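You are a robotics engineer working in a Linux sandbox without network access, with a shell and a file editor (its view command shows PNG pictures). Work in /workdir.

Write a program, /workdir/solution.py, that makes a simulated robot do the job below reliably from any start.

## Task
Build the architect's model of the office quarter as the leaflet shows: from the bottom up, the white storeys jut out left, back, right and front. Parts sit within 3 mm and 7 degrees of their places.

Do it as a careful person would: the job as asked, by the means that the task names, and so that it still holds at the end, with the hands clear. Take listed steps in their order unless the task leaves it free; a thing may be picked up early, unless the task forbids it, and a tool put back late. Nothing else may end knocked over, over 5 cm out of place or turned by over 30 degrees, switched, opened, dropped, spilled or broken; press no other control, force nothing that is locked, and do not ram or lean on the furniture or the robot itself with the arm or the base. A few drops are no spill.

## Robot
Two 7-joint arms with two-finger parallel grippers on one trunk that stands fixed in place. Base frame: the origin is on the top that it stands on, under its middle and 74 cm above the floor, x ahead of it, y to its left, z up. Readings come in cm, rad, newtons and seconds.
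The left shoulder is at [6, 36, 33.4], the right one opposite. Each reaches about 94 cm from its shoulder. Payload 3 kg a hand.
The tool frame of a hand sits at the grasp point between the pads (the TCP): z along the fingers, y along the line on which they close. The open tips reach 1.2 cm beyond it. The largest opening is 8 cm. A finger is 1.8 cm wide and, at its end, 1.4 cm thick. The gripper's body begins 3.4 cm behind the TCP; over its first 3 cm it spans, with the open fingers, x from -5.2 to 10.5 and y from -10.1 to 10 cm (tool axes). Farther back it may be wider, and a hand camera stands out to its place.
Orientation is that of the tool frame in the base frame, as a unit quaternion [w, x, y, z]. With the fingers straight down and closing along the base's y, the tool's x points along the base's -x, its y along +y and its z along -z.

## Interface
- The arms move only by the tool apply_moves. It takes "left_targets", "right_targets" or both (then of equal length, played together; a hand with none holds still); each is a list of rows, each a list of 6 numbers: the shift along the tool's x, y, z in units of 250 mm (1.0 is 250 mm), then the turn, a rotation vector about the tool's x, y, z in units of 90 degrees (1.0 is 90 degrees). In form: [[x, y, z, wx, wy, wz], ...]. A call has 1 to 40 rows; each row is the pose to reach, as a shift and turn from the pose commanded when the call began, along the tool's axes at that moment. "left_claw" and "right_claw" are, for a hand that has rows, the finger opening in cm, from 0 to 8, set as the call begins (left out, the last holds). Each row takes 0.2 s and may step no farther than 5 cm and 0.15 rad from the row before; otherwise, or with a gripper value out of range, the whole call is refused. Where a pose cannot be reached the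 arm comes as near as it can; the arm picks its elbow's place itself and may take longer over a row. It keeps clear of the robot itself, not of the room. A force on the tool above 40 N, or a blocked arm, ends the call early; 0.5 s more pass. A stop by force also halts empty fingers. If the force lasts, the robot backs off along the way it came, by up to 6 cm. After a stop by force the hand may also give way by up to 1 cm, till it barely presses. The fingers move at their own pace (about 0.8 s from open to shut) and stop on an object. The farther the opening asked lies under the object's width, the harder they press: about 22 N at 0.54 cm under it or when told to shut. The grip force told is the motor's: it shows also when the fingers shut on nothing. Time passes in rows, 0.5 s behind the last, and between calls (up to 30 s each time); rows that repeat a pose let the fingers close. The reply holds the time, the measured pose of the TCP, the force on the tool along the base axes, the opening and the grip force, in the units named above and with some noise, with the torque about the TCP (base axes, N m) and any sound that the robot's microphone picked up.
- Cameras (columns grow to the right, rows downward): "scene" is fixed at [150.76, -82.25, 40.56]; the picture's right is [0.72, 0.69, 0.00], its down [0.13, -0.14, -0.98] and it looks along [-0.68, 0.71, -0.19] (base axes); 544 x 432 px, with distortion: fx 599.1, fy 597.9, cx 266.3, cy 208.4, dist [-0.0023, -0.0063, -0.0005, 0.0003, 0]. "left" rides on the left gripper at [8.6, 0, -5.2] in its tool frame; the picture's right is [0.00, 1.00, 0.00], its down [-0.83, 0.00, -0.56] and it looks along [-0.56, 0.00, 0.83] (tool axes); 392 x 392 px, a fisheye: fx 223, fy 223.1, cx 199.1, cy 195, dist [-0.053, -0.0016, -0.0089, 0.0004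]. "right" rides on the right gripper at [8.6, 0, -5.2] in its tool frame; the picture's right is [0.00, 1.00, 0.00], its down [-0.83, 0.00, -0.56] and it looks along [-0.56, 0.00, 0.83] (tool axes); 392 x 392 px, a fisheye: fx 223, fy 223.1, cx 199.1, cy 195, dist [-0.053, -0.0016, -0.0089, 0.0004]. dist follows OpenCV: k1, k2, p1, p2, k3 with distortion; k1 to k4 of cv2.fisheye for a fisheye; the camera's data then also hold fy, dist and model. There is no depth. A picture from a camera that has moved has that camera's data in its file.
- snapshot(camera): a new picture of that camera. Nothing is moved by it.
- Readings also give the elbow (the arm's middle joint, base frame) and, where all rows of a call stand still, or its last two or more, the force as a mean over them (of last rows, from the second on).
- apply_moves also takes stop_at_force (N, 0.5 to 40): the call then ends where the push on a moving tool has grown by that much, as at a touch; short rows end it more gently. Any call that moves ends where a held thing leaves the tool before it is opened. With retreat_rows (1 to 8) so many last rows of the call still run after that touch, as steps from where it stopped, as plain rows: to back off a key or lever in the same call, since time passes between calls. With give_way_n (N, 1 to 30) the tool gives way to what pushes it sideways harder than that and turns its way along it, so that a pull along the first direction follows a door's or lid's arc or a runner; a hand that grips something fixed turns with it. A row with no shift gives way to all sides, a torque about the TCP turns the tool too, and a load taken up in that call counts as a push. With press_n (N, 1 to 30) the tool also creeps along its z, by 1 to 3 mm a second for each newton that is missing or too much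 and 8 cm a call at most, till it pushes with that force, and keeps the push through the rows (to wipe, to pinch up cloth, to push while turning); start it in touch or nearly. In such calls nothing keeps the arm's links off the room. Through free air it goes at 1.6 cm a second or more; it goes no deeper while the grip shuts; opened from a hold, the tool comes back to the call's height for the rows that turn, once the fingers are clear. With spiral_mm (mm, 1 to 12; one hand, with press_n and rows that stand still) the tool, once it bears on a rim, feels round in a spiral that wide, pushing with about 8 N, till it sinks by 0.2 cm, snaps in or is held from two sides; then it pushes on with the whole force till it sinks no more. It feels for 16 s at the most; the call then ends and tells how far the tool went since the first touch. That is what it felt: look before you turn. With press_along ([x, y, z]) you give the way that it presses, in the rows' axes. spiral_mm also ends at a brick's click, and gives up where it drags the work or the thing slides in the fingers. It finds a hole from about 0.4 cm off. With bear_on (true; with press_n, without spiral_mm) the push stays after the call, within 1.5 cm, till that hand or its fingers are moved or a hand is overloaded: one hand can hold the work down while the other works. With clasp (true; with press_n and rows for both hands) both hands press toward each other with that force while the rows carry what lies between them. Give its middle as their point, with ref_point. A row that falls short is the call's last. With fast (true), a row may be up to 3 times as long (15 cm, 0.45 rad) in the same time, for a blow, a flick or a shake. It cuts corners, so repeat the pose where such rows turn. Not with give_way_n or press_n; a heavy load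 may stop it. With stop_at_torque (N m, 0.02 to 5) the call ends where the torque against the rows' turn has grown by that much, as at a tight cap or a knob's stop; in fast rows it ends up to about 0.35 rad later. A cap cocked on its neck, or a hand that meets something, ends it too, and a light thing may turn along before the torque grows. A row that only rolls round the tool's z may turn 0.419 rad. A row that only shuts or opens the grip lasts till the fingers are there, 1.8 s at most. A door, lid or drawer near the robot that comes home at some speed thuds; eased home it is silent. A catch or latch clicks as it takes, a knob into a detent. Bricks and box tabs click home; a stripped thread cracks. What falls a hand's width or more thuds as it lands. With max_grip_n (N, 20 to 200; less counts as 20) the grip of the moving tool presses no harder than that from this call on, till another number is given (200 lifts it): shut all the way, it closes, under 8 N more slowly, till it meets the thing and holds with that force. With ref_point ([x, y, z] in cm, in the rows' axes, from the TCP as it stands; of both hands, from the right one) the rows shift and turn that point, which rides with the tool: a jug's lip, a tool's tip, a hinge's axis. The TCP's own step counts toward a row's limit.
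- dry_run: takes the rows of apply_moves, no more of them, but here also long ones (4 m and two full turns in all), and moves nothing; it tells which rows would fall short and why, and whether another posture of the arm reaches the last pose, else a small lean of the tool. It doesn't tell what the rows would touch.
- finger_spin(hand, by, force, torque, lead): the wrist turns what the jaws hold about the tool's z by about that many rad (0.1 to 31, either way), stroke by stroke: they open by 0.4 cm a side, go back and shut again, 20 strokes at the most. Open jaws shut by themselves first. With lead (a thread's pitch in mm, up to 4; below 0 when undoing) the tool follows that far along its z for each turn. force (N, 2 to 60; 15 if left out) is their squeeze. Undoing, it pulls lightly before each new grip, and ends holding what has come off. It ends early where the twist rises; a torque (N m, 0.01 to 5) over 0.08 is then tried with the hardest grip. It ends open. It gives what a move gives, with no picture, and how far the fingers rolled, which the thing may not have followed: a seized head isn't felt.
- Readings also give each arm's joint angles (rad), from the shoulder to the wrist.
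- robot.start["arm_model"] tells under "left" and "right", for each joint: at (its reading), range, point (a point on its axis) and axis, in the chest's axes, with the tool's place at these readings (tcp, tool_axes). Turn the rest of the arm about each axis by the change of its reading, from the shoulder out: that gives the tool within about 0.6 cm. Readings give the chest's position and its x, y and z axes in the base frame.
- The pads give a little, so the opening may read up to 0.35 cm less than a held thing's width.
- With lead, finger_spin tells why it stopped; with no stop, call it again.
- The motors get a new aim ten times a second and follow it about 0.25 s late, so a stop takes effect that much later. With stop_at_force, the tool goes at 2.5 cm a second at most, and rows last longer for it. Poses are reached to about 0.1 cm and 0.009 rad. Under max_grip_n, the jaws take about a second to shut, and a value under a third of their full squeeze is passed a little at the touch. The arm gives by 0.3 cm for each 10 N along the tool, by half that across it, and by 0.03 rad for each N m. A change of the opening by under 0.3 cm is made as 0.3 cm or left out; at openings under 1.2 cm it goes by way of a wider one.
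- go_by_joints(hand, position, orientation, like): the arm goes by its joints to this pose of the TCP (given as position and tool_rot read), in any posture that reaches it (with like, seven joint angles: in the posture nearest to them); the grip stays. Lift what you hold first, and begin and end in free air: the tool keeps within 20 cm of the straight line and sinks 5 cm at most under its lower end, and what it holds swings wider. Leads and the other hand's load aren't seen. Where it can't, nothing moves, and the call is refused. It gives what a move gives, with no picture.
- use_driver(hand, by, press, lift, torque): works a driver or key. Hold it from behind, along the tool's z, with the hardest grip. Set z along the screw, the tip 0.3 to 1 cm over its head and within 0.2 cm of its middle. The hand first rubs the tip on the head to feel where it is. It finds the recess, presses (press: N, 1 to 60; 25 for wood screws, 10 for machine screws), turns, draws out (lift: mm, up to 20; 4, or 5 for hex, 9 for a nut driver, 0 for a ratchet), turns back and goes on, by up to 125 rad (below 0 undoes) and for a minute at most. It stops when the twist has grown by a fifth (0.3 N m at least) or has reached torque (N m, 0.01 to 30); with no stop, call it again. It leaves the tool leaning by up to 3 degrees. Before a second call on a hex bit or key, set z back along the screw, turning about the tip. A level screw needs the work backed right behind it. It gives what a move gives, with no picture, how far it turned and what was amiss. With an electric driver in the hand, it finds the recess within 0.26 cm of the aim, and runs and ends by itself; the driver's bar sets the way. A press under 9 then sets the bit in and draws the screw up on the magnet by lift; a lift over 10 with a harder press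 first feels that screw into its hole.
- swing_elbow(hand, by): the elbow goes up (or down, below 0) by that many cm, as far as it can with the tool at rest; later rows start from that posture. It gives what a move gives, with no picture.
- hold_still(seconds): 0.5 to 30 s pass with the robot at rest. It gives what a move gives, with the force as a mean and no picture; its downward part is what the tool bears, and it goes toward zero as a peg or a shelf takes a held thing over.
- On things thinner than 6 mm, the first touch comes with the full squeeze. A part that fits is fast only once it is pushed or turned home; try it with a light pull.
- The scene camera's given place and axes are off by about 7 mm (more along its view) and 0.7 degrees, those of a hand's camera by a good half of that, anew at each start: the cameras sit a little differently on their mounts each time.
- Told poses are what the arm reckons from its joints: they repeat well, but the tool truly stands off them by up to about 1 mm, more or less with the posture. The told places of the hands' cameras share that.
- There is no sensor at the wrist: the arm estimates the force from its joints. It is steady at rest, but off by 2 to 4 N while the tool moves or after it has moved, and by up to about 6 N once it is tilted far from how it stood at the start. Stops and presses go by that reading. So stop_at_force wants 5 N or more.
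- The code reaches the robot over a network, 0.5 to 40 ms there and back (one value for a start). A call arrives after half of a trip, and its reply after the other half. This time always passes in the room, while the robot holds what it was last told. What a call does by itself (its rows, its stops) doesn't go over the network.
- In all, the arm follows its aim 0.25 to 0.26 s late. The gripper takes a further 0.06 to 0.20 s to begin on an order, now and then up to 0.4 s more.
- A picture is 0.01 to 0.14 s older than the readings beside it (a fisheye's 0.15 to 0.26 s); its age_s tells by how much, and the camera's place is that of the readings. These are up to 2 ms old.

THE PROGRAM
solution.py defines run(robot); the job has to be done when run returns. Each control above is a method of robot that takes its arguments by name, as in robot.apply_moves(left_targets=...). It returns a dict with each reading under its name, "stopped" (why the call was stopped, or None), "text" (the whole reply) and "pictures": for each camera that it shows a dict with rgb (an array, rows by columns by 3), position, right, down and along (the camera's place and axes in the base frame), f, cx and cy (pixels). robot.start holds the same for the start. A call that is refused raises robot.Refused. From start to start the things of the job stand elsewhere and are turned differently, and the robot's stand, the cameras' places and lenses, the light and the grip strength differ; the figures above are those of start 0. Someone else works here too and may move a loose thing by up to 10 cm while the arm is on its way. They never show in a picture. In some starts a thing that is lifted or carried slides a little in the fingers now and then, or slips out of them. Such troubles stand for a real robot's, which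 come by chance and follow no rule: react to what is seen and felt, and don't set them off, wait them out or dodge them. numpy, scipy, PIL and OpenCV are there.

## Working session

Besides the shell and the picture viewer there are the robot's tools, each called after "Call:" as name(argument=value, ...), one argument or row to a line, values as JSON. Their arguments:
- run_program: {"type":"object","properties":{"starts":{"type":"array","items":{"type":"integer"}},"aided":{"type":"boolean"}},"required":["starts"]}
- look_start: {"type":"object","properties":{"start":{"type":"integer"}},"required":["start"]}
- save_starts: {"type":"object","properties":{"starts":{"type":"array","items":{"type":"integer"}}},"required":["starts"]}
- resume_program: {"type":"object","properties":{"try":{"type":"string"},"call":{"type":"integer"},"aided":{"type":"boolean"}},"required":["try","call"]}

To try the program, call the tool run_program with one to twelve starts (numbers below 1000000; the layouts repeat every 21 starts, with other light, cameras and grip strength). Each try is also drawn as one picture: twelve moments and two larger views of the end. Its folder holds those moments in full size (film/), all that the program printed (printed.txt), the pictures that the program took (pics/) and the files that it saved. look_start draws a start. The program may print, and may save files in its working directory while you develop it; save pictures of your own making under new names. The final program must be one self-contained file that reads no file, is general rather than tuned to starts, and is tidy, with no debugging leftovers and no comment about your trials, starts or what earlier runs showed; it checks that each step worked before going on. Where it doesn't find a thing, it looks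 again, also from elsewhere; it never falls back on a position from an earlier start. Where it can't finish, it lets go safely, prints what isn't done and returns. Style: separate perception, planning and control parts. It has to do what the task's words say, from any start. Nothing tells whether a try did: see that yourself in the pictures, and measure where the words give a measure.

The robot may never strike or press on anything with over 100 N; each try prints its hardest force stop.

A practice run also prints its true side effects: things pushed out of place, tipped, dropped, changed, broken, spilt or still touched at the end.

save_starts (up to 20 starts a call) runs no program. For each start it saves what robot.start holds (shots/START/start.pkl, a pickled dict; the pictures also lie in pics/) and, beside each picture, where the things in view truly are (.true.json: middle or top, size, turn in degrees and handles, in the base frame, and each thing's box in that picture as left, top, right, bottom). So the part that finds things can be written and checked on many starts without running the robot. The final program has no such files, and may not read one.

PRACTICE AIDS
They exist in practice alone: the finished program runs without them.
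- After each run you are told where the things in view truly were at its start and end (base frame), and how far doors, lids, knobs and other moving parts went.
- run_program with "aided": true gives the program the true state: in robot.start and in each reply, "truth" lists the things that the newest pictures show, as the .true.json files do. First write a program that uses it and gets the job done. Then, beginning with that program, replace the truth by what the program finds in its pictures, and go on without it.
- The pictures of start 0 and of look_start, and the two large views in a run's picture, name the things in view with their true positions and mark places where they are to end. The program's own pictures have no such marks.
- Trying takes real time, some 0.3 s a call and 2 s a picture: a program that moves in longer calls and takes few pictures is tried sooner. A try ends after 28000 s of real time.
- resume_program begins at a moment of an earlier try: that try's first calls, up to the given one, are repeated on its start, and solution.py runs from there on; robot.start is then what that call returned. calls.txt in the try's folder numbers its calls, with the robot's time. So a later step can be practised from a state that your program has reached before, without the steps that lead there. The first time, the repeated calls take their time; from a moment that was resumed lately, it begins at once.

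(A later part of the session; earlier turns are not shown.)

```bash
cd /workdir && ls src dev | head -80 && wc -l src/* && cat src/6_job.py
```

```text
dev:
base.py
build.sh
core.py
data.py
debug.py
edit.py
exp1.py
fake.py
ff.sh
fin.py
found_008_start0.pkl
found_008_start10.pkl
found_008_start15.pkl
found_008_start16.pkl
found_008_start7.pkl
found_008_start8.pkl
found_009_start0.pkl
found_009_start1.pkl
found_009_start10.pkl
lr.py
seats.py
seg.sh
sum.sh
sv.py
t_cal.py
t_drift.py
t_find.py
t_lane.py
t_lay.py
t_m.py
t_or.py
t_parts.py
t_pl.py
t_plan.py
t_roof.py
t_s10.py
t_show.py
t_state.py
t_survey.py
t_tree.py
t_x.py
touch.py
tower.py
tr.sh
vis.py
why.py

src:
1_geometry.py
2_kit.py
3_perception.py
4_planning.py
5_control.py
6_job.py
   192 src/1_geometry.py
   391 src/2_kit.py
   754 src/3_perception.py
   599 src/4_planning.py
   151 src/5_control.py
   529 src/6_job.py
  2616 total
# ======================================================================================
# The job
# ======================================================================================

WORK_MIDDLE = (52.0, 10.0)
OVERVIEW_HEIGHT = 42.0
PLACE_TOLERANCE, CROWN_TOLERANCE, TURN_TOLERANCE = 0.3, 0.25, 7.0
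TRIES_PER_STEP, SEARCHES_PER_STEP = 12, 3
SEAT_OFFSETS = [(0, 0)] * 4 + [(radius * np.cos(angle), radius * np.sin(angle))
                               for radius, count in ((0.2, 6), (0.4, 8)) for angle in np.arange(count) * 2 * np.pi / count]


class Scout:
    """Takes the hands about and keeps the picture of the world up to date."""

    def __init__(self, robot):
        self.driver, self.world = Driver(robot), World()
        self.arms = self.driver.arms
        self.planner = Planner(self.world, self.arms)

    def go(self, arm, goal, opening=None, alone=True):
        """Takes a hand to a tool pose; if it works alone, the other arm is parked first."""
        if alone:
            self.park(self.planner.other(arm))
        widest = None if opening is None else max(opening, arm.opening)
        tools = None if arm.sag > 0.8 and not arm.load else self.planner.route(arm, goal, widest)
        if tools is None:
            self.park(arm)
            tools = self.planner.route(arm, goal, widest)
        if tools is None:
            raise NoWay(f"the {arm.side} hand has no clear way")
        self.driver.travel(arm, tools, opening)

    def park(self, arm):
        if not arm.is_parked:
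            tools = self.planner.route(arm, arm.parking)
            if tools is None:
                self.unwind(arm)
                tools = self.planner.route(arm, arm.parking)
            if tools is None:
                raise NoWay(f"the {arm.side} hand has no clear way back")
            self.driver.travel(arm, tools)
        if arm.sag > 0.3:
            self.driver.raise_elbow(arm)

    def unwind(self, arm):
        """Rises straight into free air and takes up the usual posture there."""
        tools = self.planner.way_up(arm)
        if tools is not None:
            self.driver.travel(arm, tools)
            self.driver.raise_elbow(arm)

    def look(self, target, offset, arms=None, yaw=None):
        """A list with a view of a target from an offset, or from higher up; empty if no arm gets there."""
        arms = arms or [arm for arm in self.arms if arm.load is None]
        for rise in (0, 4, 9, 15):
            for arm, tool in self.planner.viewpoints(arms, target + offset + rise * EZ, target, yaw)[:2]:
                with contextlib.suppress(NoWay):
                    self.go(arm, tool, 8.0)
                    return [self.driver.picture(arm)]
        return []

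    def look_around(self, target, distance, height, count=4, start=45):
        return [view for rotation in yaws(360 / count, start, start + 359)
                for view in self.look(target, rotation @ (distance, 0, height))]

    def find_layout(self):
        for arm in self.arms:
            self.driver.travel(arm, leg(arm.tool, raised(arm.tool, max(0, arm.parking[2, 3] + 2 - arm.tool[2, 3]))), 8.0)
        for shift in ((0, 0), (-8, 0), (0, -14), (0, 14)):
            middle = np.add(WORK_MIDDLE, shift)
            views = [view for arm in self.arms
                     for view in self.look(np.array([middle[0] + 5, middle[1] + 10 * arm.outward, 0]), (-9, 0, OVERVIEW_HEIGHT), [arm], 0)]
            if views and self.world.find_layout(views, middle):
                return views
        raise Trouble("the plinth, the board and the leaflet were not found")

    def survey_views(self, arm, shift=0.0):
        """Pictures of the arm's side of the board, from close above."""
        spots = transform(self.world.board.frame, [(x + shift, y) + (BOARD_TOP,) for row, x in enumerate((-32, -16, 0, 16, 32))
                                                   for y in (11, -3, -16)[::(-1) ** row]])
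        ours = [spot for spot in spots if (spot[1] > self.world.board.centre[1] - 8) == (arm.outward > 0)]
        ours.sort(key=lambda spot: round(arm.outward * (spot[1] - self.world.board.centre[1]) / 16))
        return [view for spot in ours for view in self.look(spot, (-4.5, 0, 22), [arm], 0)]

    def board_space(self, top=5.0):
        return transform(self.world.board.frame, block_of_points((0, 0), (48, 26), top))

    def survey(self):
        """Finds the layout, learns how the cameras sit and finds the parts."""
        overviews, close, views = self.find_layout(), [], []
        for arm in self.arms[::-1]:
            for yaw in (80, 0, -90, -170):
                yaw *= arm.outward
                close += self.look(self.world.plinth.centre, turn(EZ, yaw) @ (-8, 0, 22), [arm], yaw)
            views += self.survey_views(arm)
        self.world.calibrate(overviews + close)
        self.world.track_layout(overviews + views)
        self.search(views + close, self.board_space())

    def missing(self):
        return self.world.missing([arm.load.thing for arm in self.arms if arm.load])

    def search(self, views, points):
        """Looks for the missing parts at the points; where a find is not beyond doubt, it looks again from near by."""
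        world, search = self.world, Search(self.world, views, points)
        for shape, count in self.missing().items():
            found = search.find(shape, count)
            sure = [result for result in found if beyond_doubt(shape, result)][:count]
            world.loose += [Thing(shape, result.frame, result.score) for result in sure]
            self.look_closer(shape, [result.frame for result in found if not beyond_doubt(shape, result)], count - len(sure))

    def look_closer(self, shape, frames, count):
        """Looks from near by at some poses where a part may be, and takes in the best finds, up to a count."""
        world, unlikely = self.world, []
        for frame in frames[:count + 3]:
            centre = transform(frame, shape.anchor)
            if count == 0 or world.leaflet.body.distances(centre[None])[0] < 1.0:
                continue
            views, solids = self.look_around(centre, 10, 13, 3), world.solids()
            fits = [settle(shape, frame, views, solids), examine(shape, centre, views, solids)]
            best = world.credit(shape, max((other for other in fits if other), key=lambda other: other.score))
            if best.score > LIKELY:
                world.loose.append(Thing(shape, best.frame, best.score))
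                count -= 1
            elif best.score > DOUBTFUL:
                unlikely.append(best)
        for result in sorted(unlikely, key=lambda result: -result.score):
            if count and plausibility(shape, result.frame, world.solids()) > 0.5:
                world.loose.append(Thing(shape, result.frame, result.score))
                count -= 1

    def look_again(self, spot):
        """Brings up to date what is known about the surroundings of a spot."""
        target = np.array([*spot[:2], BOARD_TOP])
        self.review(self.look_around(target, 9, 21), block_of_points(target, 16, 6))

    def look_everywhere(self, attempt):
        views = [view for arm in self.arms for view in self.survey_views(arm, (7, -7, 0)[attempt % 3])]
        self.review(views, self.board_space(5.0 + 5 * (attempt > 0)))

    def review(self, views, points):
        world = self.world
        over_plinth = [view for view in views if np.linalg.norm((view.eye - world.plinth.centre)[:2]) < 20]
        if over_plinth and not world.track_plinth(over_plinth):
            self.refind_plinth()
        world.track_loose(views)
        self.search(views, points)
        if over_plinth and self.missing():
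            self.search_plinth(views, points)

    def search_plinth(self, views, points):
        """Looks for missing parts on the plinth, where they stand out less, and at the next seats."""
        world = self.world
        points = points[world.plinth.body.distances(points * (1, 1, 0), 2.0) < 2.0]
        if len(points):
            self.search(views, points)
        for shape in self.missing():
            seats = [world.aim(index) for index in world.open_steps() if STEPS[index].shape is shape]
            self.look_closer(shape, seats[:1], 1)

    def refind_plinth(self):
        if not self.world.find_plinth(self.look_around(self.world.plinth.centre, 10, 34, 3)):
            raise Trouble("the plinth is not where it was")


class Handler(Scout):
    """Picks parts up, passes them from hand to hand and sets them down."""

    @contextlib.contextmanager
    def trying(self, stance):
        """Makes the planner shy of a stance in which something goes wrong."""
        try:
            yield
        except Trouble as trouble:
            if not isinstance(trouble, Moved):
                self.planner.note_failure(stance)
            raise

    def withdraw(self, arm):
        self.driver.travel(arm, leg(arm.commanded, backed(arm.commanded, STAND_OFF), stride=2.0))

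    def take(self, thing, stance, check):
        """Brings a hand from its stand-off to a part and closes it. The check refits the part in pictures on the way."""
        arm, grasp, name, views = stance.arm, stance.grasp, thing.shape.name, []
        for distance in (3.0, 0.0) if thing.shape.is_peg else (0.0,):
            views.append(self.driver.picture(arm))
            check(thing, stance, views)
            goal = thing.frame @ grasp.hold
            self.driver.glide(arm, backed(goal, (goal[:3, 3] - arm.tool[:3, 3]) @ goal[:3, 2]))
            self.driver.feel(arm, backed(goal, distance), 0.5)
            if np.linalg.norm(backed(goal, distance)[:3, 3] - arm.tool[:3, 3]) > 0.3:
                self.withdraw(arm)
                raise Missed(f"the hand met something on its way to the {name}", thing.centre)
        offset = transform(inverse(goal), arm.tool[:3, 3]) * (1, 0, 1)
        if not self.driver.close_on(arm, grasp.width):
            self.driver.release(arm, stance.opening)
            self.withdraw(arm)
            raise Missed(f"the fingers did not close on the {name}", thing.centre)
        return Load(thing, Grasp(thing.shape, grasp.hold @ pose(offset), grasp.width))

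    def check_room(self, obstacles, thing, stance):
        tool = thing.frame @ stance.grasp.hold
        if min(obstacles.gap(hand_body(stance.opening), backed(tool, distance)) for distance in (0, 1, 2, 4)) < -0.3:
            raise Trouble(f"there is no room for the hand at the {thing.shape.name}")

    def check_lying(self, thing, stance, views):
        gone = self.world.track_loose(views, thing)
        if gone:
            raise Moved(f"the {gone[0].shape.name} is not where it was", gone[0].centre)
        self.check_room(self.planner.obstacles([thing]), thing, stance)

    def check_offered(self, thing, stance, views):
        giver = self.planner.other(stance.arm)
        hand = giver.load.grasp.hand.placed(giver.tool)
        result = fit(thing.shape, thing.frame, views, hand.solids, belief(0.15, 2), expected=giver.load_frame)
        if result.score > DOUBTFUL:
            thing.move_to(result.frame)
        self.check_room(hand, thing, stance)

    def pick(self, thing, stance):
        arm = stance.arm
        thing.move_to(stance.frame)
        self.go(arm, backed(stance.frame @ stance.grasp.hold, STAND_OFF), stance.opening)
        try:
            arm.load = self.take(thing, stance, self.check_lying)
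        except Missed:
            self.world.forget(thing)
            raise
        self.world.loose.remove(thing)
        self.driver.travel(arm, leg(arm.commanded, raised(arm.commanded, 3.5), stride=1.2))

    def measure_load(self, arm, view, height_known=False):
        """Refits how the load sits in the fingers."""
        result = measure_held(arm.load.thing.shape, arm.load_frame, view, self.world.solids(), height_known)
        arm.hold_at(result.frame if result.score > DOUBTFUL / 2 else arm.load_frame)

    def hand_over(self, give, take):
        giver, taker, thing = give.arm, take.arm, give.arm.load.thing
        self.go(giver, give.frame @ giver.load.grasp.hold)
        self.measure_load(giver, self.driver.picture(giver))
        giver.hold_at(thing.frame @ inverse(give.frame) @ take.frame)
        self.go(taker, backed(thing.frame @ take.grasp.hold, STAND_OFF), take.opening, alone=False)
        taker.load = self.take(thing, take, self.check_offered)
        self.driver.release(giver, give.opening)
        self.withdraw(giver)

    def leave_loose(self, arm, opening):
        thing = arm.load.thing
        thing.move_to(arm.load_frame)
        thing.moves += 1
        self.driver.relieve(arm)
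        self.driver.release(arm, opening)
        self.world.loose.append(thing)
        self.withdraw(arm)

    def put_down(self, stance):
        """Leaves the load at a free spot."""
        arm, thing = stance.arm, stance.arm.load.thing
        self.go(arm, raised(stance.frame, 3) @ arm.load.grasp.hold)
        self.measure_load(arm, self.driver.picture(arm))
        self.driver.glide(arm, raised(stance.frame, 2.5) @ arm.load.grasp.hold)
        self.driver.feel(arm, raised(stance.frame, -0.3) @ arm.load.grasp.hold, 0.3)
        self.leave_loose(arm, stance.opening)
        if self.world.track_loose([self.driver.picture(arm)], thing):
            raise Moved(f"the {thing.shape.name} did not stay where it was put", thing.centre)

    def empty_hands(self):
        """Sets down whatever a hand holds; where no free spot can be reached, it is lowered where it is."""
        for arm in self.arms:
            if arm.load:
                thing = arm.load.thing
                plan = self.planner.plan_set_down(thing, arm.holding) or self.planner.plan_set_down(thing, arm.holding, least=-0.6)
                if plan:
                    with self.trying(plan.drop):
                        self.put_down(plan.drop)
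                    continue
                self.driver.feel(arm, raised(arm.tool, -arm.load_frame[2, 3]), 0.5)
                self.leave_loose(arm, arm.opening + 1.0)
                raise Trouble(f"the {thing.shape.name} had to be left where it was", thing.centre)

    def recover(self, trouble):
        """Empties the hands and looks where things went wrong."""
        spots = [trouble.spot]
        for _ in range(4):
            try:
                self.empty_hands()
                while spots:
                    spot = spots.pop()
                    if spot is not None:
                        self.look_again(spot)
                return
            except Trouble as further:
                print(f"While recovering: {further}.")
                spots.append(further.spot)


class Builder(Handler):
    """Builds the model step by step, checking each."""

    def __init__(self, robot):
        super().__init__(robot)
        self.tries, self.searches = Counter(), Counter()

    def sight_seat(self, arm, index, height_known):
        """Measures the load, the plinth and the carrier in one picture. False if the plinth has been moved."""
        world, view = self.world, self.driver.picture(arm)
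        self.measure_load(arm, view, height_known)
        hiding = arm.load.thing.body.solids
        if not world.track_plinth([view], hiding):
            self.park(arm)
            self.refind_plinth()
            return False
        if STEPS[index].carrier is not None:
            carrier = world.seated[STEPS[index].carrier]
            result = world.track(carrier, [view], hiding, 0.1)
            if result.score > DOUBTFUL:
                carrier.move_to(result.frame)
            elif result.score < DOUBTFUL / 2 and result.seen > 25:
                raise Trouble(f"the {carrier.shape.name} is not seen at its place", carrier.centre)
        return True

    def lower(self, arm, index, goal, feeling_round):
        """Lowers the load to a touch, and presses it on where it may slide home. Returns how high it stays."""
        step = STEPS[index]

        def height():
            return arm.load_frame[2, 3] - self.world.aim(index)[2, 3]

        self.driver.feel(arm, goal, 0.15)
        if step.shape.is_peg and abs(height() - step.depth) < 0.22:
            arm.hold_at(raised(arm.load_frame, step.depth - height()))
        if feeling_round and height() > 0.4 * step.depth:
            self.driver.feel_round(arm, TOUCH_FORCE)
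        if 0.15 < height() < step.depth - (0.3 if step.shape.is_peg else 0.0):
            self.driver.feel(arm, raised(arm.tool, -height() - 0.7), 0.1, PRESS_FORCE)
        return height()

    def off_aim(self, arm, index):
        """The shift from the load's anchor to where that belongs."""
        anchor = STEPS[index].shape.anchor
        return transform(self.world.aim(index), anchor) - transform(arm.load_frame, anchor)

    def stands_home(self, arm, index):
        """Whether a picture shows that the held peg stands in its hole."""
        view = self.driver.picture(arm)
        self.world.track_plinth([view], arm.load.thing.shape.body.placed(arm.load_frame).solids)
        self.measure_load(arm, view)
        return np.linalg.norm(self.off_aim(arm, index)) < 0.38 and degrees_between(arm.load_frame[:3, 2], EZ) < 16

    def leave_seated(self, arm, index, opening):
        """Lets go without any push on the part. A tree is first set upright, since it would tip in its hole."""
        thing, aim = arm.load.thing, self.world.aim(index)
        frame = aim if thing.shape.is_peg else raised(arm.load_frame, aim[2, 3] - arm.load_frame[2, 3])
        self.driver.relieve(arm, 0.15 * thing.shape.is_peg, self.off_aim(arm, index)[:2] * (thing.shape is TREE))
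        self.driver.release(arm, opening)
        thing.move_to(frame)
        self.world.seated[index] = thing
        self.withdraw(arm)

    def seat(self, index, stance):
        """Lowers the load onto its stud or into its hole and lets go. False if it has to be planned anew."""
        arm, step, world = stance.arm, STEPS[index], self.world
        variant, on_rim = inverse(world.aim(index)) @ stance.frame, False

        def tool_at(height, offset=(0, 0)):
            return shifted(world.aim(index), (*offset, height)) @ variant @ arm.load.grasp.hold

        self.go(arm, tool_at(step.depth + HOVER))
        for attempt, offset in enumerate(SEAT_OFFSETS[:None if step.shape.is_peg else 10]):
            if (attempt < 4 or step.shape.is_peg) and not self.sight_seat(arm, index, on_rim):
                return False
            obstacles = self.planner.obstacles()
            openings = (approach(obstacles, tool_at(0), stance.grasp.width, least)[1] for least in (-0.05, -0.3))
            opening = next(filter(None, openings), None)
            if opening is None:
                return False
            self.driver.glide(arm, tool_at(max(step.depth + 0.3, arm.load_frame[2, 3] - world.aim(index)[2, 3] - 0.4), offset), 0.4)
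            height = self.lower(arm, index, tool_at(-0.3, offset), step.shape is not SPIRE and attempt in (2, 3))
            if height < 0.25 and (not step.shape.is_peg or self.stands_home(arm, index)):
                self.leave_seated(arm, index, opening)
                return True
            on_rim = step.shape.is_peg and abs(height - step.depth) < 0.05
            self.driver.relieve(arm, max(step.depth - height, 0) + 0.5)
            if height > step.depth + 0.5 and attempt > 0:
                break
        raise Trouble(f"the {step.name} would not go home", world.aim(index)[:3, 3])

    def confirm(self, index, views, margin):
        """Refits a seated part in the views. Tells whether it is at its place, within a share of the tolerance."""
        thing = self.world.seated[index]
        result = self.world.track(thing, views)
        if result.score > DOUBTFUL:
            thing.move_to(result.frame)
        return result.score > DOUBTFUL and self.in_place(index, result.frame, margin)

    def in_place(self, index, frame, margin):
        distance, angle = self.world.misfit(index, frame)
        tolerance = CROWN_TOLERANCE if STEPS[index].shape is TREE else PLACE_TOLERANCE
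        return distance < margin * tolerance and angle < margin * TURN_TOLERANCE

    def inspect(self, index):
        """Looks at the top part of a stack from several sides. If it is amiss, it counts as loose again."""
        world, thing = self.world, self.world.seated[index]
        views = self.look_around(thing.centre, 12, 11, 3)
        if not world.track_plinth(views):
            self.refind_plinth()
        if len(views) < 2 or self.confirm(index, views, 0.9):
            return
        solids = world.solids(thing)
        right = fit(thing.shape, world.place(index), views, solids, belief(0.08, 1.5))
        other = examine(thing.shape, transform(thing.frame, thing.shape.anchor), views, solids)
        if self.in_place(index, right.frame, 1) and right.score > max(DOUBTFUL / 2, 0.9 * other.score if other else 0):
            thing.move_to(right.frame)
            return
        print(f"{STEPS[index].name}: it does not sit right.")
        world.loose.append(world.seated.pop(index))
        if other and other.score > DOUBTFUL:
            thing.move_to(other.frame)
        if STEPS[index].carrier is not None:
            self.inspect(STEPS[index].carrier)
        if not other or other.score <= DOUBTFUL:
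            self.look_again(thing.centre)

    def carry_out(self, index, plan):
        with self.trying(plan.pick):
            self.pick(plan.thing, plan.pick)
        if not plan.seats:
            with self.trying(plan.drop):
                self.put_down(plan.drop)
            return
        for _ in range(4):
            arm, seated = plan.drop.arm, False
            with contextlib.suppress(NoWay), self.trying(plan.drop):
                if plan.meeting:
                    self.hand_over(*plan.meeting)
                seated = self.seat(index, plan.drop)
            if seated:
                view = self.driver.picture(arm)
                if not (self.world.track_plinth([view]) and self.confirm(index, [view], 0.75)):
                    self.inspect(index)
                return
            holder = next(arm for arm in self.arms if arm.load)
            plan = self.planner.plan_seating(index, [plan.thing], held=holder.holding)
            if plan is None:
                break
        raise Trouble(f"the {STEPS[index].name} cannot be seated as it is held")

    def look_for(self, shape, attempt):
        """Looks anew at the known parts of a kind and, failing those, over the whole table."""
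        known = [thing for thing in self.world.loose if thing.shape is shape]
        for thing in known:
            self.world.loose.remove(thing)
            self.look_again(thing.centre)
        if attempt or not known:
            self.look_everywhere(attempt)

    def check_model(self):
        """Looks at the whole model from all sides, and more closely at each stack whose top seems amiss."""
        world = self.world
        views = self.look_around(world.plinth.centre + 5 * EZ, 19, 20)
        if not world.track_plinth(views):
            self.refind_plinth()
        for index in world.stack_tops():
            if not self.confirm(index, best_views(views, world.seated[index].centre + EZ, [], 4) or views, 0.9):
                self.inspect(index)

    def undone(self):
        return [index for index in range(len(STEPS)) if index not in self.world.seated]

    def next_step(self):
        """The first step that is not done, has its carrier and has not been given up; else None."""
        return next((index for index in self.world.open_steps()
                     if self.tries[index] < TRIES_PER_STEP and self.searches[index] <= SEARCHES_PER_STEP), None)

    def try_step(self, index):
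        self.tries[index] += 1
        plan = self.planner.plan_step(index)
        if plan:
            self.carry_out(index, plan)
            return
        self.searches[index] += 1
        if self.searches[index] <= SEARCHES_PER_STEP:
            self.look_for(STEPS[index].shape, self.searches[index] - 1)

    def clear_surroundings(self):
        """Moves the parts away that could not be taken once the model stands next to them."""
        for thing in list(self.world.loose):
            try:
                plan = thing in self.world.loose and self.planner.plan_rescue(thing)
                if plan:
                    self.carry_out(None, plan)
            except Trouble as trouble:
                print(f"Moving the {thing.shape.name}: {trouble}.")
                self.recover(trouble)

    def build(self):
        """Does the steps in their order. The model is checked after trouble near it, and at the end."""
        self.survey()
        self.clear_surroundings()
        checked, shaken = False, False
        while (index := self.next_step()) is not None or not checked:
            checked, shaken = shaken or index is None, False
            try:
                if checked:
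                    self.check_model()
                else:
                    self.try_step(index)
            except Trouble as trouble:
                print(f"{'Checking' if checked else STEPS[index].name}: {trouble}.")
                self.recover(trouble)
                shaken = not checked and trouble.spot is not None and self.world.near_model(trouble.spot)

    def finish(self):
        """Leaves the hands empty and clear of the model."""
        self.recover(Trouble("the job ends"))
        for arm in self.arms:
            self.park(arm)


def run(robot):
    builder = Builder(robot)
    for phase in (builder.build, builder.finish):
        try:
            phase()
        except Trouble as trouble:
            print(f"Stopped: {trouble}.")
    undone = [STEPS[index].name for index in builder.undone()]
    print("Not done: " + ", ".join(undone) + "." if undone else "The model is built.")
```

```bash
cd /workdir && cat src/5_control.py && sed -n 1,330p src/4_planning.py
```

```text
# ======================================================================================
# Control
# ======================================================================================

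TOUCH_FORCE, PRESS_FORCE = 8.0, 20.0
SQUEEZE = 1.0
GIVE_PER_NEWTON = 0.03


class Trouble(Exception):
    """Something did not go as planned. The spot, if there is one, is where to look again."""

    def __init__(self, text, spot=None):
        super().__init__(text)
        self.spot = spot


class Moved(Trouble):
    """A thing is not where it was."""


class Missed(Trouble):
    """A hand did not get hold of a part."""


class NoWay(Trouble):
    """A hand has no clear way to its goal."""


class Driver:
    """Moves the arms and keeps their readings."""

    def __init__(self, robot):
        self.robot = robot
        start = robot.start
        chest = pose(start["chest position"], np.array(start["chest axes"]).T)
        self.arms = [Arm(side, start["arm_model"][side], chest) for side in ("left", "right")]
        self.read(start)
        for arm in self.arms:
            arm.commanded = arm.tool

    def read(self, reply):
        for arm in self.arms:
            rotation = Rotation.from_quat(np.roll(reply[f"{arm.side}_tool_rot"], -1)).as_matrix()
            arm.tool, arm.joints = pose(reply[f"{arm.side}_position"], rotation), np.array(reply[f"{arm.side}_joint angles"])
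            arm.opening, arm.squeeze = reply[f"{arm.side}_opening"], reply[f"{arm.side}_grasp_force"]
            arm.bearing = reply[f"{arm.side}_ft_force"][2]

    def picture(self, arm):
        return View(self.robot.snapshot(camera=arm.side)["pictures"][arm.side], arm.camera, arm.tool, arm.opening)

    @staticmethod
    def grips(arm, width):
        return arm.squeeze > 5 and max(width - 0.6, 0.08) < arm.opening < width + 0.4

    def check_loads(self):
        for arm in self.arms:
            if arm.load and not self.grips(arm, arm.load.grasp.width):
                name, spot, arm.load = arm.load.thing.shape.name, arm.load_frame[:3, 3], None
                raise Trouble(f"the {name} slipped out of the fingers", spot)

    def command(self, name, **arguments):
        """Makes a call and takes in its readings. Returns why it was stopped, or None."""
        try:
            reply = getattr(self.robot, name)(**arguments)
        except self.robot.Refused as refusal:
            raise Trouble(f"a move was refused: {refusal}") from refusal
        self.read(reply)
        return reply["stopped"]

    def play(self, arm, tools, opening=None, **options):
        """Runs through tool poses, in as few calls as may be. Returns why it was stopped, or None.

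        Rows count from the pose last commanded, which is reckoned from both the rows and the readings.
        """
        if opening is not None:
            options[f"{arm.side}_claw"] = float(np.clip(opening, 0, 8))
        while tools:
            steps = inverse(arm.commanded) @ np.array(tools[:40])
            spins = Rotation.from_matrix(steps[:, :3, :3]).as_rotvec()
            count = np.argmax(np.r_[np.linalg.norm(spins, axis=1) > 2.6, True])
            rows = np.c_[steps[:, :3, 3] / 25, spins / (np.pi / 2)][:count].round(7)
            stopped = self.command("apply_moves", **{f"{arm.side}_targets": rows.tolist()}, **options)
            short = twist_between(arm.tool, tools[count - 1])
            if np.linalg.norm(short[:3]) > 0.8 or np.linalg.norm(short[3:]) > 0.05:
                stopped = stopped or "the arm fell short"
            arm.commanded = arm.tool if stopped else twisted(arm.tool, 0.65 * short, arm.tool[:3, 3])
            self.check_loads()
            if stopped:
                return stopped
            tools = tools[count:]
        return None

    def travel(self, arm, tools, opening=None):
        """Follows tool poses through free air and comes to rest."""
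        stopped = self.play(arm, tools + (tools[-1:] or [arm.tool]) * 2, opening)
        if stopped:
            raise Trouble(f"the {arm.side} arm did not get through: {stopped}", arm.tool[:3, 3])

    @staticmethod
    def line(start, goal, stride):
        twist = twist_between(start, goal)
        count = int(np.ceil(max(np.linalg.norm(twist[:3]) / stride, np.linalg.norm(twist[3:]) / 0.05, 1)))
        return [twisted(start, twist * (row + 1) / count, start[:3, 3]) for row in range(count)]

    def glide(self, arm, goal, stride=1.0):
        """Goes straight and slowly to a tool pose, where nothing is expected in the way."""
        self.travel(arm, self.line(arm.commanded, goal, stride))

    def feel(self, arm, goal, stride, force=TOUCH_FORCE):
        """Goes straight towards a tool pose. Tells whether a touch ended that."""
        return bool(self.play(arm, self.line(arm.commanded, goal, stride) + [goal] * 2, stop_at_force=force))

    def feel_round(self, arm, force):
        """Presses straight down and feels round in a spiral for a hole."""
        self.play(arm, [arm.commanded] * 2, press_n=force, spiral_mm=4, press_along=(-EZ @ arm.tool[:3, :3]).tolist())

    def relieve(self, arm, lift=0.0, shift=(0, 0)):
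        """Raises the hand till it no longer bears on its load, and by a lift more."""
        rise = np.clip(GIVE_PER_NEWTON * arm.bearing, 0, 0.8) + lift
        if rise > 0.1:
            goal = shifted(arm.commanded, (*shift, rise))
            self.play(arm, self.line(arm.commanded, goal, 0.2) + [goal] * 2)
            arm.commanded = arm.tool

    def raise_elbow(self, arm):
        """Takes up the posture with the elbow on top, at the same tool pose."""
        orientation = np.roll(Rotation.from_matrix(arm.tool[:3, :3]).as_quat(), 1)
        with contextlib.suppress(Trouble):
            self.command("go_by_joints", hand=arm.side, position=arm.tool[:3, 3].tolist(), orientation=orientation.tolist(),
                         like=arm.postures(arm.tool[None])[0][0].tolist())
        arm.commanded = arm.tool
        self.check_loads()

    def set_opening(self, arm, opening):
        self.play(arm, [arm.commanded] * 2, opening)

    def close_on(self, arm, width):
        """Closes the fingers on a thing of a width. Tells whether they hold it."""
        self.set_opening(arm, width - SQUEEZE)
        if not self.grips(arm, width):
            self.command("hold_still", seconds=1.0)
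        return self.grips(arm, width)

    def release(self, arm, opening):
        arm.load = None
        self.set_opening(arm, opening)
        if arm.opening < opening - 0.3:
            self.command("hold_still", seconds=1.0)


# ======================================================================================
# Planning
# ======================================================================================

POINTING_DOWN = np.diag([-1.0, 1.0, -1.0])
PAD_MIDDLE = 0.33
STAND_OFF = 7.0
HOVER = 1.2
LEAST_GAP, CRUISE_GAP, CRUISE_FLOOR, FREE_AIR = 0.1, 1.5, 7.5, 36.0
ROW_SHIFT, ROW_TURN = 4.5, 0.135
HANDOVER_COST, BLIND_COST, DETOUR_COST = 6.0, 8.0, 17.0

# The hand behind its fingers, in the tool frame and with a margin: palm, plug box, camera, its stalk and wrist.
HAND_BACK = Body.wrapped([
    Solid([(x * half, y * 10.4, z) for x in (-1, 1) for y in (-1, 1) for half, z in ((2.15, -3.3), (3.3, -10.5))]),
    Solid.box((-5.45, -2.0, -8.3), (-2.0, 2.0, -4.15)),
    Solid.box((6.9, -1.6, -8.5), (10.85, 1.6, -4.6)),
    Solid.box((2.0, -1.3, -10.3), (8.5, 1.3, -6.3)),
    Solid.box((-4.7, -9.8, -16.3), (4.7, 9.8, -10.5)),
    Solid.box((-5.2, -5.2, -27), (5.2, 5.2, -16.3))], 1.6)
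LINK_RADIUS = 6.5

# The arms keep out of the room that the cameras do not survey, and off the side where the other one is parked.
UNSEEN = Body([Solid.box((-200, 65.3, 0), (200, 200, 200)), Solid.box((-200, -200, 0), (200, -65.3, 200)),
               Solid.box((-200, -200, 0), (-11, 200, 200))])
CROSS_REACH, SIDE_REACH = 35.0, 63.6


@lru_cache(maxsize=None)
def hand_body(opening):
    return Body.joined([Body.wrapped(finger_solids(opening), 0.5), HAND_BACK])


@lru_cache(maxsize=None)
def hand_corners(opening):
    return np.vstack([solid.corners for solid in finger_solids(opening)[::3] + HAND_BACK.solids])


class Grasp:
    """A way to hold a part: the tool's pose in the part's frame, and the width between the pads."""

    def __init__(self, shape, hold, width, cost=0.0, firm=True):
        self.shape, self.hold, self.width, self.cost, self.firm = shape, hold, width, cost, firm
        self.hand = hand_body(round(width, 1))

    @cached_property
    def fits(self):
        """Whether the hand touches the part with its pads only."""
        body, ajar = self.shape.body, hand_body(round(min(8.0, self.width + 0.6), 1))
        return (body.gap(hand_body(round(self.width + 0.2, 1)), self.hold) > 0.02
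                and all(body.gap(ajar, backed(self.hold, distance)) > 0.1 for distance in (0.7, 1.5, 3)))

    @cached_property
    def hides_trunk(self):
        """Whether the hand's camera sees a tree so much from above that the crown covers the trunk."""
        return self.shape is TREE and degrees_between(transform(self.hold, CAMERA_MOUNT[:3, 3]) - 0.7 * EZ, EZ) < 30


# An arm at a part that lies at a frame, with the opening for the way there and back.
Stance = namedtuple("Stance", "cost arm frame grasp opening")
# A part's way from where it is taken to where it is left, which is its seat or a free spot. With a
# handover, the meeting holds the stances of the giver and the taker.
Plan = namedtuple("Plan", "cost thing pick meeting drop seats")
Load = namedtuple("Load", "thing grasp")


class Arm:
    """An arm's kinematics, with its latest readings and what it holds."""

    def __init__(self, side, model, chest):
        self.side, self.camera = side, Camera()
        self.rest, self.limits = np.array(model["at"]), np.array(model["range"])
        self.points, self.axes = transform(chest, model["point"]), np.array(model["axis"]) @ chest[:3, :3].T
        self.rest_tool = chest @ pose(model["tcp"], np.array(model["tool_axes"]).T)
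        self.shoulder = self.points[0]
        self.outward = np.sign(self.shoulder[1])
        self.parking = pose(self.shoulder + (44, 8 * self.outward, -3), turn(EZ, -90 * self.outward) @ POINTING_DOWN)
        self.tool = self.commanded = self.rest_tool
        self.joints, self.opening, self.squeeze, self.bearing, self.load = self.rest, 8.0, 0.0, 0.0, None

    def forward(self, joints):
        """For each row of joint angles the tool's rotation and position, and the joints' points and axes."""
        rotation, shift = np.tile(np.eye(3), (len(joints), 1, 1)), np.zeros((len(joints), 3))
        turns = Rotation.from_rotvec(((joints - self.rest)[..., None] * self.axes).reshape(-1, 3)).as_matrix().reshape(-1, 7, 3, 3)
        points, axes = np.zeros((2, len(joints), 7, 3))
        for joint in range(7):
            points[:, joint], axes[:, joint] = rotation @ self.points[joint] + shift, rotation @ self.axes[joint]
            rotation = rotation @ turns[:, joint]
            shift = points[:, joint] - rotation @ self.points[joint]
        return rotation @ self.rest_tool[:3, :3], rotation @ self.rest_tool[:3, 3] + shift, points, axes

    def solve(self, tools, joints, rounds, raising=0.0):
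        """Moves rows of joint angles towards tool poses, raising the elbow at a rate; also tells which arrived."""
        for _ in range(rounds):
            rotation, position, points, axes = self.forward(joints)
            error = np.c_[(tools[:, :3, 3] - position) / 40, Rotation.from_matrix(tools[:, :3, :3] @ rotation.transpose(0, 2, 1)).as_rotvec()]
            size = np.linalg.norm(error, axis=1)
            if size.max() < 0.004:
                break
            jacobian = np.concatenate([np.cross(axes, position[:, None] - points) / 40, axes], 2)
            pull = -raising * joints * (0, 0, 1, 0, 0, 0, 0) * np.clip(10 * size, 0, 1)[:, None]
            wanted = error * np.minimum(1, 0.3 / (size + 1e-9))[:, None] - np.einsum("njk,nj->nk", jacobian, pull)
            square = jacobian.transpose(0, 2, 1) @ jacobian + 0.002 * np.eye(6)
            joints = joints + pull + (jacobian @ np.linalg.solve(square, wanted[..., None]))[..., 0]
        return joints, size < 0.01

    def postures(self, tools):
        """Joint angles for tool poses, with the elbow up; also tells which poses they reach."""
        joints = np.tile([0, 0.45, 0, 1.95, 0, 0.8, 0], (len(tools), 1))
        joints[:, 0] = np.radians(heading(tools[:, :3, 3] - self.shoulder)) * self.axes[0, 2]
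        rotation, _, _, axes = self.forward(joints)
        joints[:, 6] = np.radians(wrapped_degrees(tool_yaw(tools[:, :3, :3]) - tool_yaw(rotation))) * np.sign(axes[:, 6, 2])
        joints, reached = self.solve(tools, joints, 16, 0.15)
        middle = self.limits[6].mean()
        joints[:, 6] = middle + np.radians(wrapped_degrees(np.degrees(joints[:, 6] - middle)))
        return joints, reached

    def slack(self, joints):
        """The least angle by which the joints stay off their limits and the elbow off its full stretch."""
        return np.minimum(np.minimum(joints - self.limits[:, 0], self.limits[:, 1] - joints).min(1), joints[:, 3] - 0.55)

    def links(self, joints):
        """The middles of balls that make up the forearm and the wrist."""
        points = self.forward(joints)[2]
        return np.stack([points[:, 3] + share * (points[:, 5] - points[:, 3]) for share in (0, 0.25, 0.5, 0.75, 1)], 1)

    @staticmethod
    def links_clear(links, obstacles):
        return obstacles.distances(links.reshape(-1, 3), LINK_RADIUS).reshape(len(links), -1).min(1) >= LINK_RADIUS

    def strain(self, tools, obstacles):
        """A cost for each tool pose, without end where the arm cannot take it."""
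        joints, reached = self.postures(tools)
        slack, links = self.slack(joints), self.links(joints)
        cost = 4 * (1 - slack / 0.7).clip(0) ** 2 + (1 - joints[:, 5] / 0.3).clip(0) + 0.3 * joints[:, 4] ** 2
        cost += (np.linalg.norm(tools[:, :2, 3] - self.shoulder[:2], axis=1) / 80) ** 2 + 0.03 * joints[:, 6] ** 2
        sides = np.c_[tools[:, 1, :3] @ hand_corners(8.0).T + tools[:, 1, 3:], links[:, :, 1] - LINK_RADIUS * self.outward]
        inside = ((-self.outward * sides).max(1) < CROSS_REACH) & ((self.outward * sides).max(1) < SIDE_REACH)
        return np.where(reached & (slack > 0.15) & inside & self.links_clear(links, obstacles), cost, np.inf)

    def can_follow(self, tools, obstacles):
        """Whether the arm gets through the tool poses from its present posture, no nearer to limits than it is now."""
        joints = [self.joints[None]]
        least = min(0.03, self.slack(joints[0])[0] - 0.02)
        for tool in tools:
            step, reached = self.solve(tool[None], joints[-1], 5)
            if not reached[0] or self.slack(step)[0] < least:
                return False
            joints.append(step)
        gaps = obstacles.distances(self.links(np.vstack(joints)).reshape(-1, 3), LINK_RADIUS).reshape(len(joints), -1)
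        return gaps.min() >= gaps[0].min() - 0.5

    @property
    def sag(self):
        """How far the elbow has wandered round from its highest place, as an angle of the upper arm."""
        return abs(self.joints[2] - self.postures(self.tool[None])[0][0, 2])

    @property
    def is_parked(self):
        return np.linalg.norm(twist_between(self.tool, self.parking) * (1, 1, 1, 10, 10, 10)) < 2

    @property
    def load_frame(self):
        return self.tool @ inverse(self.load.grasp.hold)

    def hold_at(self, frame):
        """Notes that the load is at a frame now."""
        thing, grasp = self.load
        self.load = Load(thing, Grasp(thing.shape, inverse(frame) @ self.tool, grasp.width))
        thing.move_to(frame)

    @property
    def holding(self):
        """The stance in which the arm holds its load now."""
        return Stance(0.0, self, self.load_frame, self.load.grasp, None)

    def moving_body(self, opening=None):
        """The hand with its load, in the tool frame."""
        hand = hand_body(round(self.opening if opening is None else opening, 1))
        return Body.joined([hand, self.load.thing.shape.body.placed(inverse(self.load.grasp.hold))]) if self.load else hand

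    def standing_body(self):
        """The hand with its load, and the forearm, where they are now."""
        balls = [Solid.box(link - LINK_RADIUS * 0.8, link + LINK_RADIUS * 0.8) for link in self.links(self.joints[None])[0]]
        return Body.joined([self.moving_body().placed(self.tool), Body(balls)])


def swing_vectors(rotations):
    """The rotation vectors that lean a tool from straight down to its direction."""
    along = rotations[..., 2]
    return unit(np.cross(-EZ, along)) * np.arccos(np.clip(-along[..., 2:], -1, 1))


def tool_yaw(rotations):
    upright = Rotation.from_rotvec(-swing_vectors(rotations)).as_matrix() @ rotations
    return heading(-upright[..., 0])


def eased(rows):
    """Shares of a way that takes so many rows at full speed, with slower rows at both ends."""
    for count in itertools.count(1):
        steps = np.minimum(0.3 * np.minimum(np.arange(count) + 1, count - np.arange(count)), 1)
        if steps.sum() >= rows:
            return np.cumsum(steps) / steps.sum()


def leg(start, end, long_way=False, stride=ROW_SHIFT):
    """Tool poses from start to end; the tool turns about the vertical the short way round, or the long."""
    swings = swing_vectors(np.array([start[:3, :3], end[:3, :3]]))
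    yaw = tool_yaw(start[:3, :3])
    spin = wrapped_degrees(tool_yaw(end[:3, :3]) - yaw)
    spin -= 360 * np.sign(spin) * long_way
    shift = end[:3, 3] - start[:3, 3]
    rows = max(np.linalg.norm(shift) / stride, (np.radians(abs(spin)) + np.linalg.norm(swings[1] - swings[0])) / ROW_TURN)
    return [pose(start[:3, 3] + share * shift, Rotation.from_rotvec(swings[0] + share * (swings[1] - swings[0])).as_matrix()
                 @ turn(EZ, yaw + share * spin) @ POINTING_DOWN) for share in eased(rows) if rows > 0.003]


@lru_cache(maxsize=None)
def grasps(shape):
    result = []
    for grip in shape.grips:
        for closing in [EY] if grip.closing is None else [grip.closing, -grip.closing]:
            for pitch, setback in itertools.product(range(0, 360, 15), grip.setbacks):
                along = turn(closing, pitch) @ (EZ if closing[2] == 0 else EX)
                hold = pose(grip.point - (PAD_MIDDLE + setback) * along, np.c_[np.cross(closing, along), closing, along])
                result.append(Grasp(shape, hold, grip.width, grip.cost + 0.8 * setback, grip.firm))
    return result


def crowding(gap, comfort=0.8):
    return 3 * max(0.0, 1 - gap / comfort) ** 2


def approach(obstacles, tool, width, least=LEAST_GAP):
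    """The cost of bringing the hand to a tool pose along its fingers and closing it there, with the best opening."""
    if obstacles.gap(hand_body(round(width, 1)), tool) < least:
        return np.inf, None
    options = [(np.inf, None)]
    for margin, cost in ((1.8, 0), (1.1, 0.4), (0.6, 1.5)):
        opening = round(min(8.0, width + margin), 1)
        hand = hand_body(opening)
        if cost < min(options)[0] and obstacles.gap(hand, tool) >= least:
            gap = min(obstacles.gap(hand, backed(tool, distance)) for distance in (0.5, 1.5, 3, 5, STAND_OFF))
            if gap >= least:
                options.append((cost + crowding(gap - least + LEAST_GAP), opening))
    return min(options)


@lru_cache(maxsize=None)
def pairings(give, take):
    """Ways for two hands to hold a part at once, as cost, the taker's turn about the part and both openings."""
    options, giving = [], give.hand.placed(give.hold)
    for symmetry in give.shape.symmetries[::3 if give.shape.is_round else 1]:
        hold = symmetry @ take.hold
        if 55 < degrees_between(hold[:3, 2], give.hold[:3, 2]) < 140:
            cost, opening = approach(giving, hold, take.width, 0.35)
            more, release = approach(take.hand.placed(hold), give.hold, give.width, 0.35) if opening else (0, None)
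            if release:
                options.append((cost + more + 0.7 * (1 - hold[:3, 0] @ give.hold[:3, 2]), symmetry, opening, release))
    return sorted(options, key=lambda option: option[0])


def rolled_level(shape, frame):
    """A round part's pose, turned about its own axis so that its y lies level."""
    level = np.cross(EZ, frame[:3, 2])
    if not shape.is_round or np.linalg.norm(level) < 0.02:
        return frame
    return pose(frame[:3, 3], np.c_[np.cross(unit(level), frame[:3, 2]), unit(level), frame[:3, 2]])


class Site:
    """The frames at which a part is taken or may be left, and the arms' stances there.

    The tool leans no more than the steepest angle, keeps the least gap, and should have the focus in sight.
    """

    def __init__(self, shape, frames, obstacles, steepest, costs=0.0, focus=None, least=LEAST_GAP, blind_cost=0.0):
        self.shape, self.frames, self.obstacles, self.steepest, self.costs = shape, frames, obstacles, steepest, costs
        self.focus, self.least, self.blind_cost = focus, least, blind_cost
        self.stances, self.approaches, self.variant_costs = {}, {}, {}

    def lean_costs(self, grasp):
        lean = degrees_between(self.frames[:, :3, :3] @ grasp.hold[:3, 2], -EZ)
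        costs = (lean / 30) ** 2 + lean / 40 + self.costs + self.blind_cost * grasp.hides_trunk
        return np.where(lean <= self.steepest, costs, np.inf)

    def open_costs(self, grasp):
        """The lean costs, without end where a corner of the hand would be too near to something."""
        if grasp not in self.variant_costs:
            costs = self.variant_costs[grasp] = self.lean_costs(grasp)
            variants, corners = np.flatnonzero(np.isfinite(costs)), hand_corners(round(min(8.0, grasp.width + 0.6), 1))
            if len(variants):
                points = np.vstack([transform(tool, corners) for tool in self.frames[variants] @ grasp.hold])
                costs[variants[self.obstacles.distances(points, 0.2).reshape(len(variants), -1).min(1) < self.least]] = np.inf
        return self.variant_costs[grasp].copy()

    def approach(self, grasp, variant):
        key = grasp, variant
        if key not in self.approaches:
            tool = self.frames[variant] @ grasp.hold
            cost, opening = approach(self.obstacles, tool, grasp.width, self.least)
            if opening and any(self.obstacles.gap(grasp.hand, raised(tool, height)) < self.least for height in (1, 2.5, 4, 6)):
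                cost = np.inf
            if cost < np.inf and self.focus is not None:
                eye = transform(raised(tool, 2.0), CAMERA_MOUNT[:3, 3])
                cost += 3.0 * any(solid.hides(eye, self.focus[None])[0] for solid in self.obstacles.solids)
            self.approaches[key] = cost, opening
        return self.approaches[key]

    def stance(self, arm, grasp):
        """The arm's cheapest stance with a grasp; its cost is without end if there is none."""
        key = arm, grasp
        if key not in self.stances:
            best, costs = Stance(np.inf, arm, None, grasp, None), self.open_costs(grasp)
            variants = np.flatnonzero(np.isfinite(costs))
            if len(variants):
                tools = self.frames[variants] @ grasp.hold
                strains = arm.strain(np.r_[tools, [backed(tool, STAND_OFF) for tool in tools]], self.obstacles)
                costs[variants] += strains.reshape(2, -1).max(0)
            for variant in np.argsort(costs):
                if costs[variant] >= best.cost:
                    break
                cost, opening = self.approach(grasp, variant)
                if costs[variant] + cost < best.cost:
                    best = Stance(costs[variant] + cost, arm, self.frames[variant], grasp, opening)
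            self.stances[key] = best
        return self.stances[key]
```

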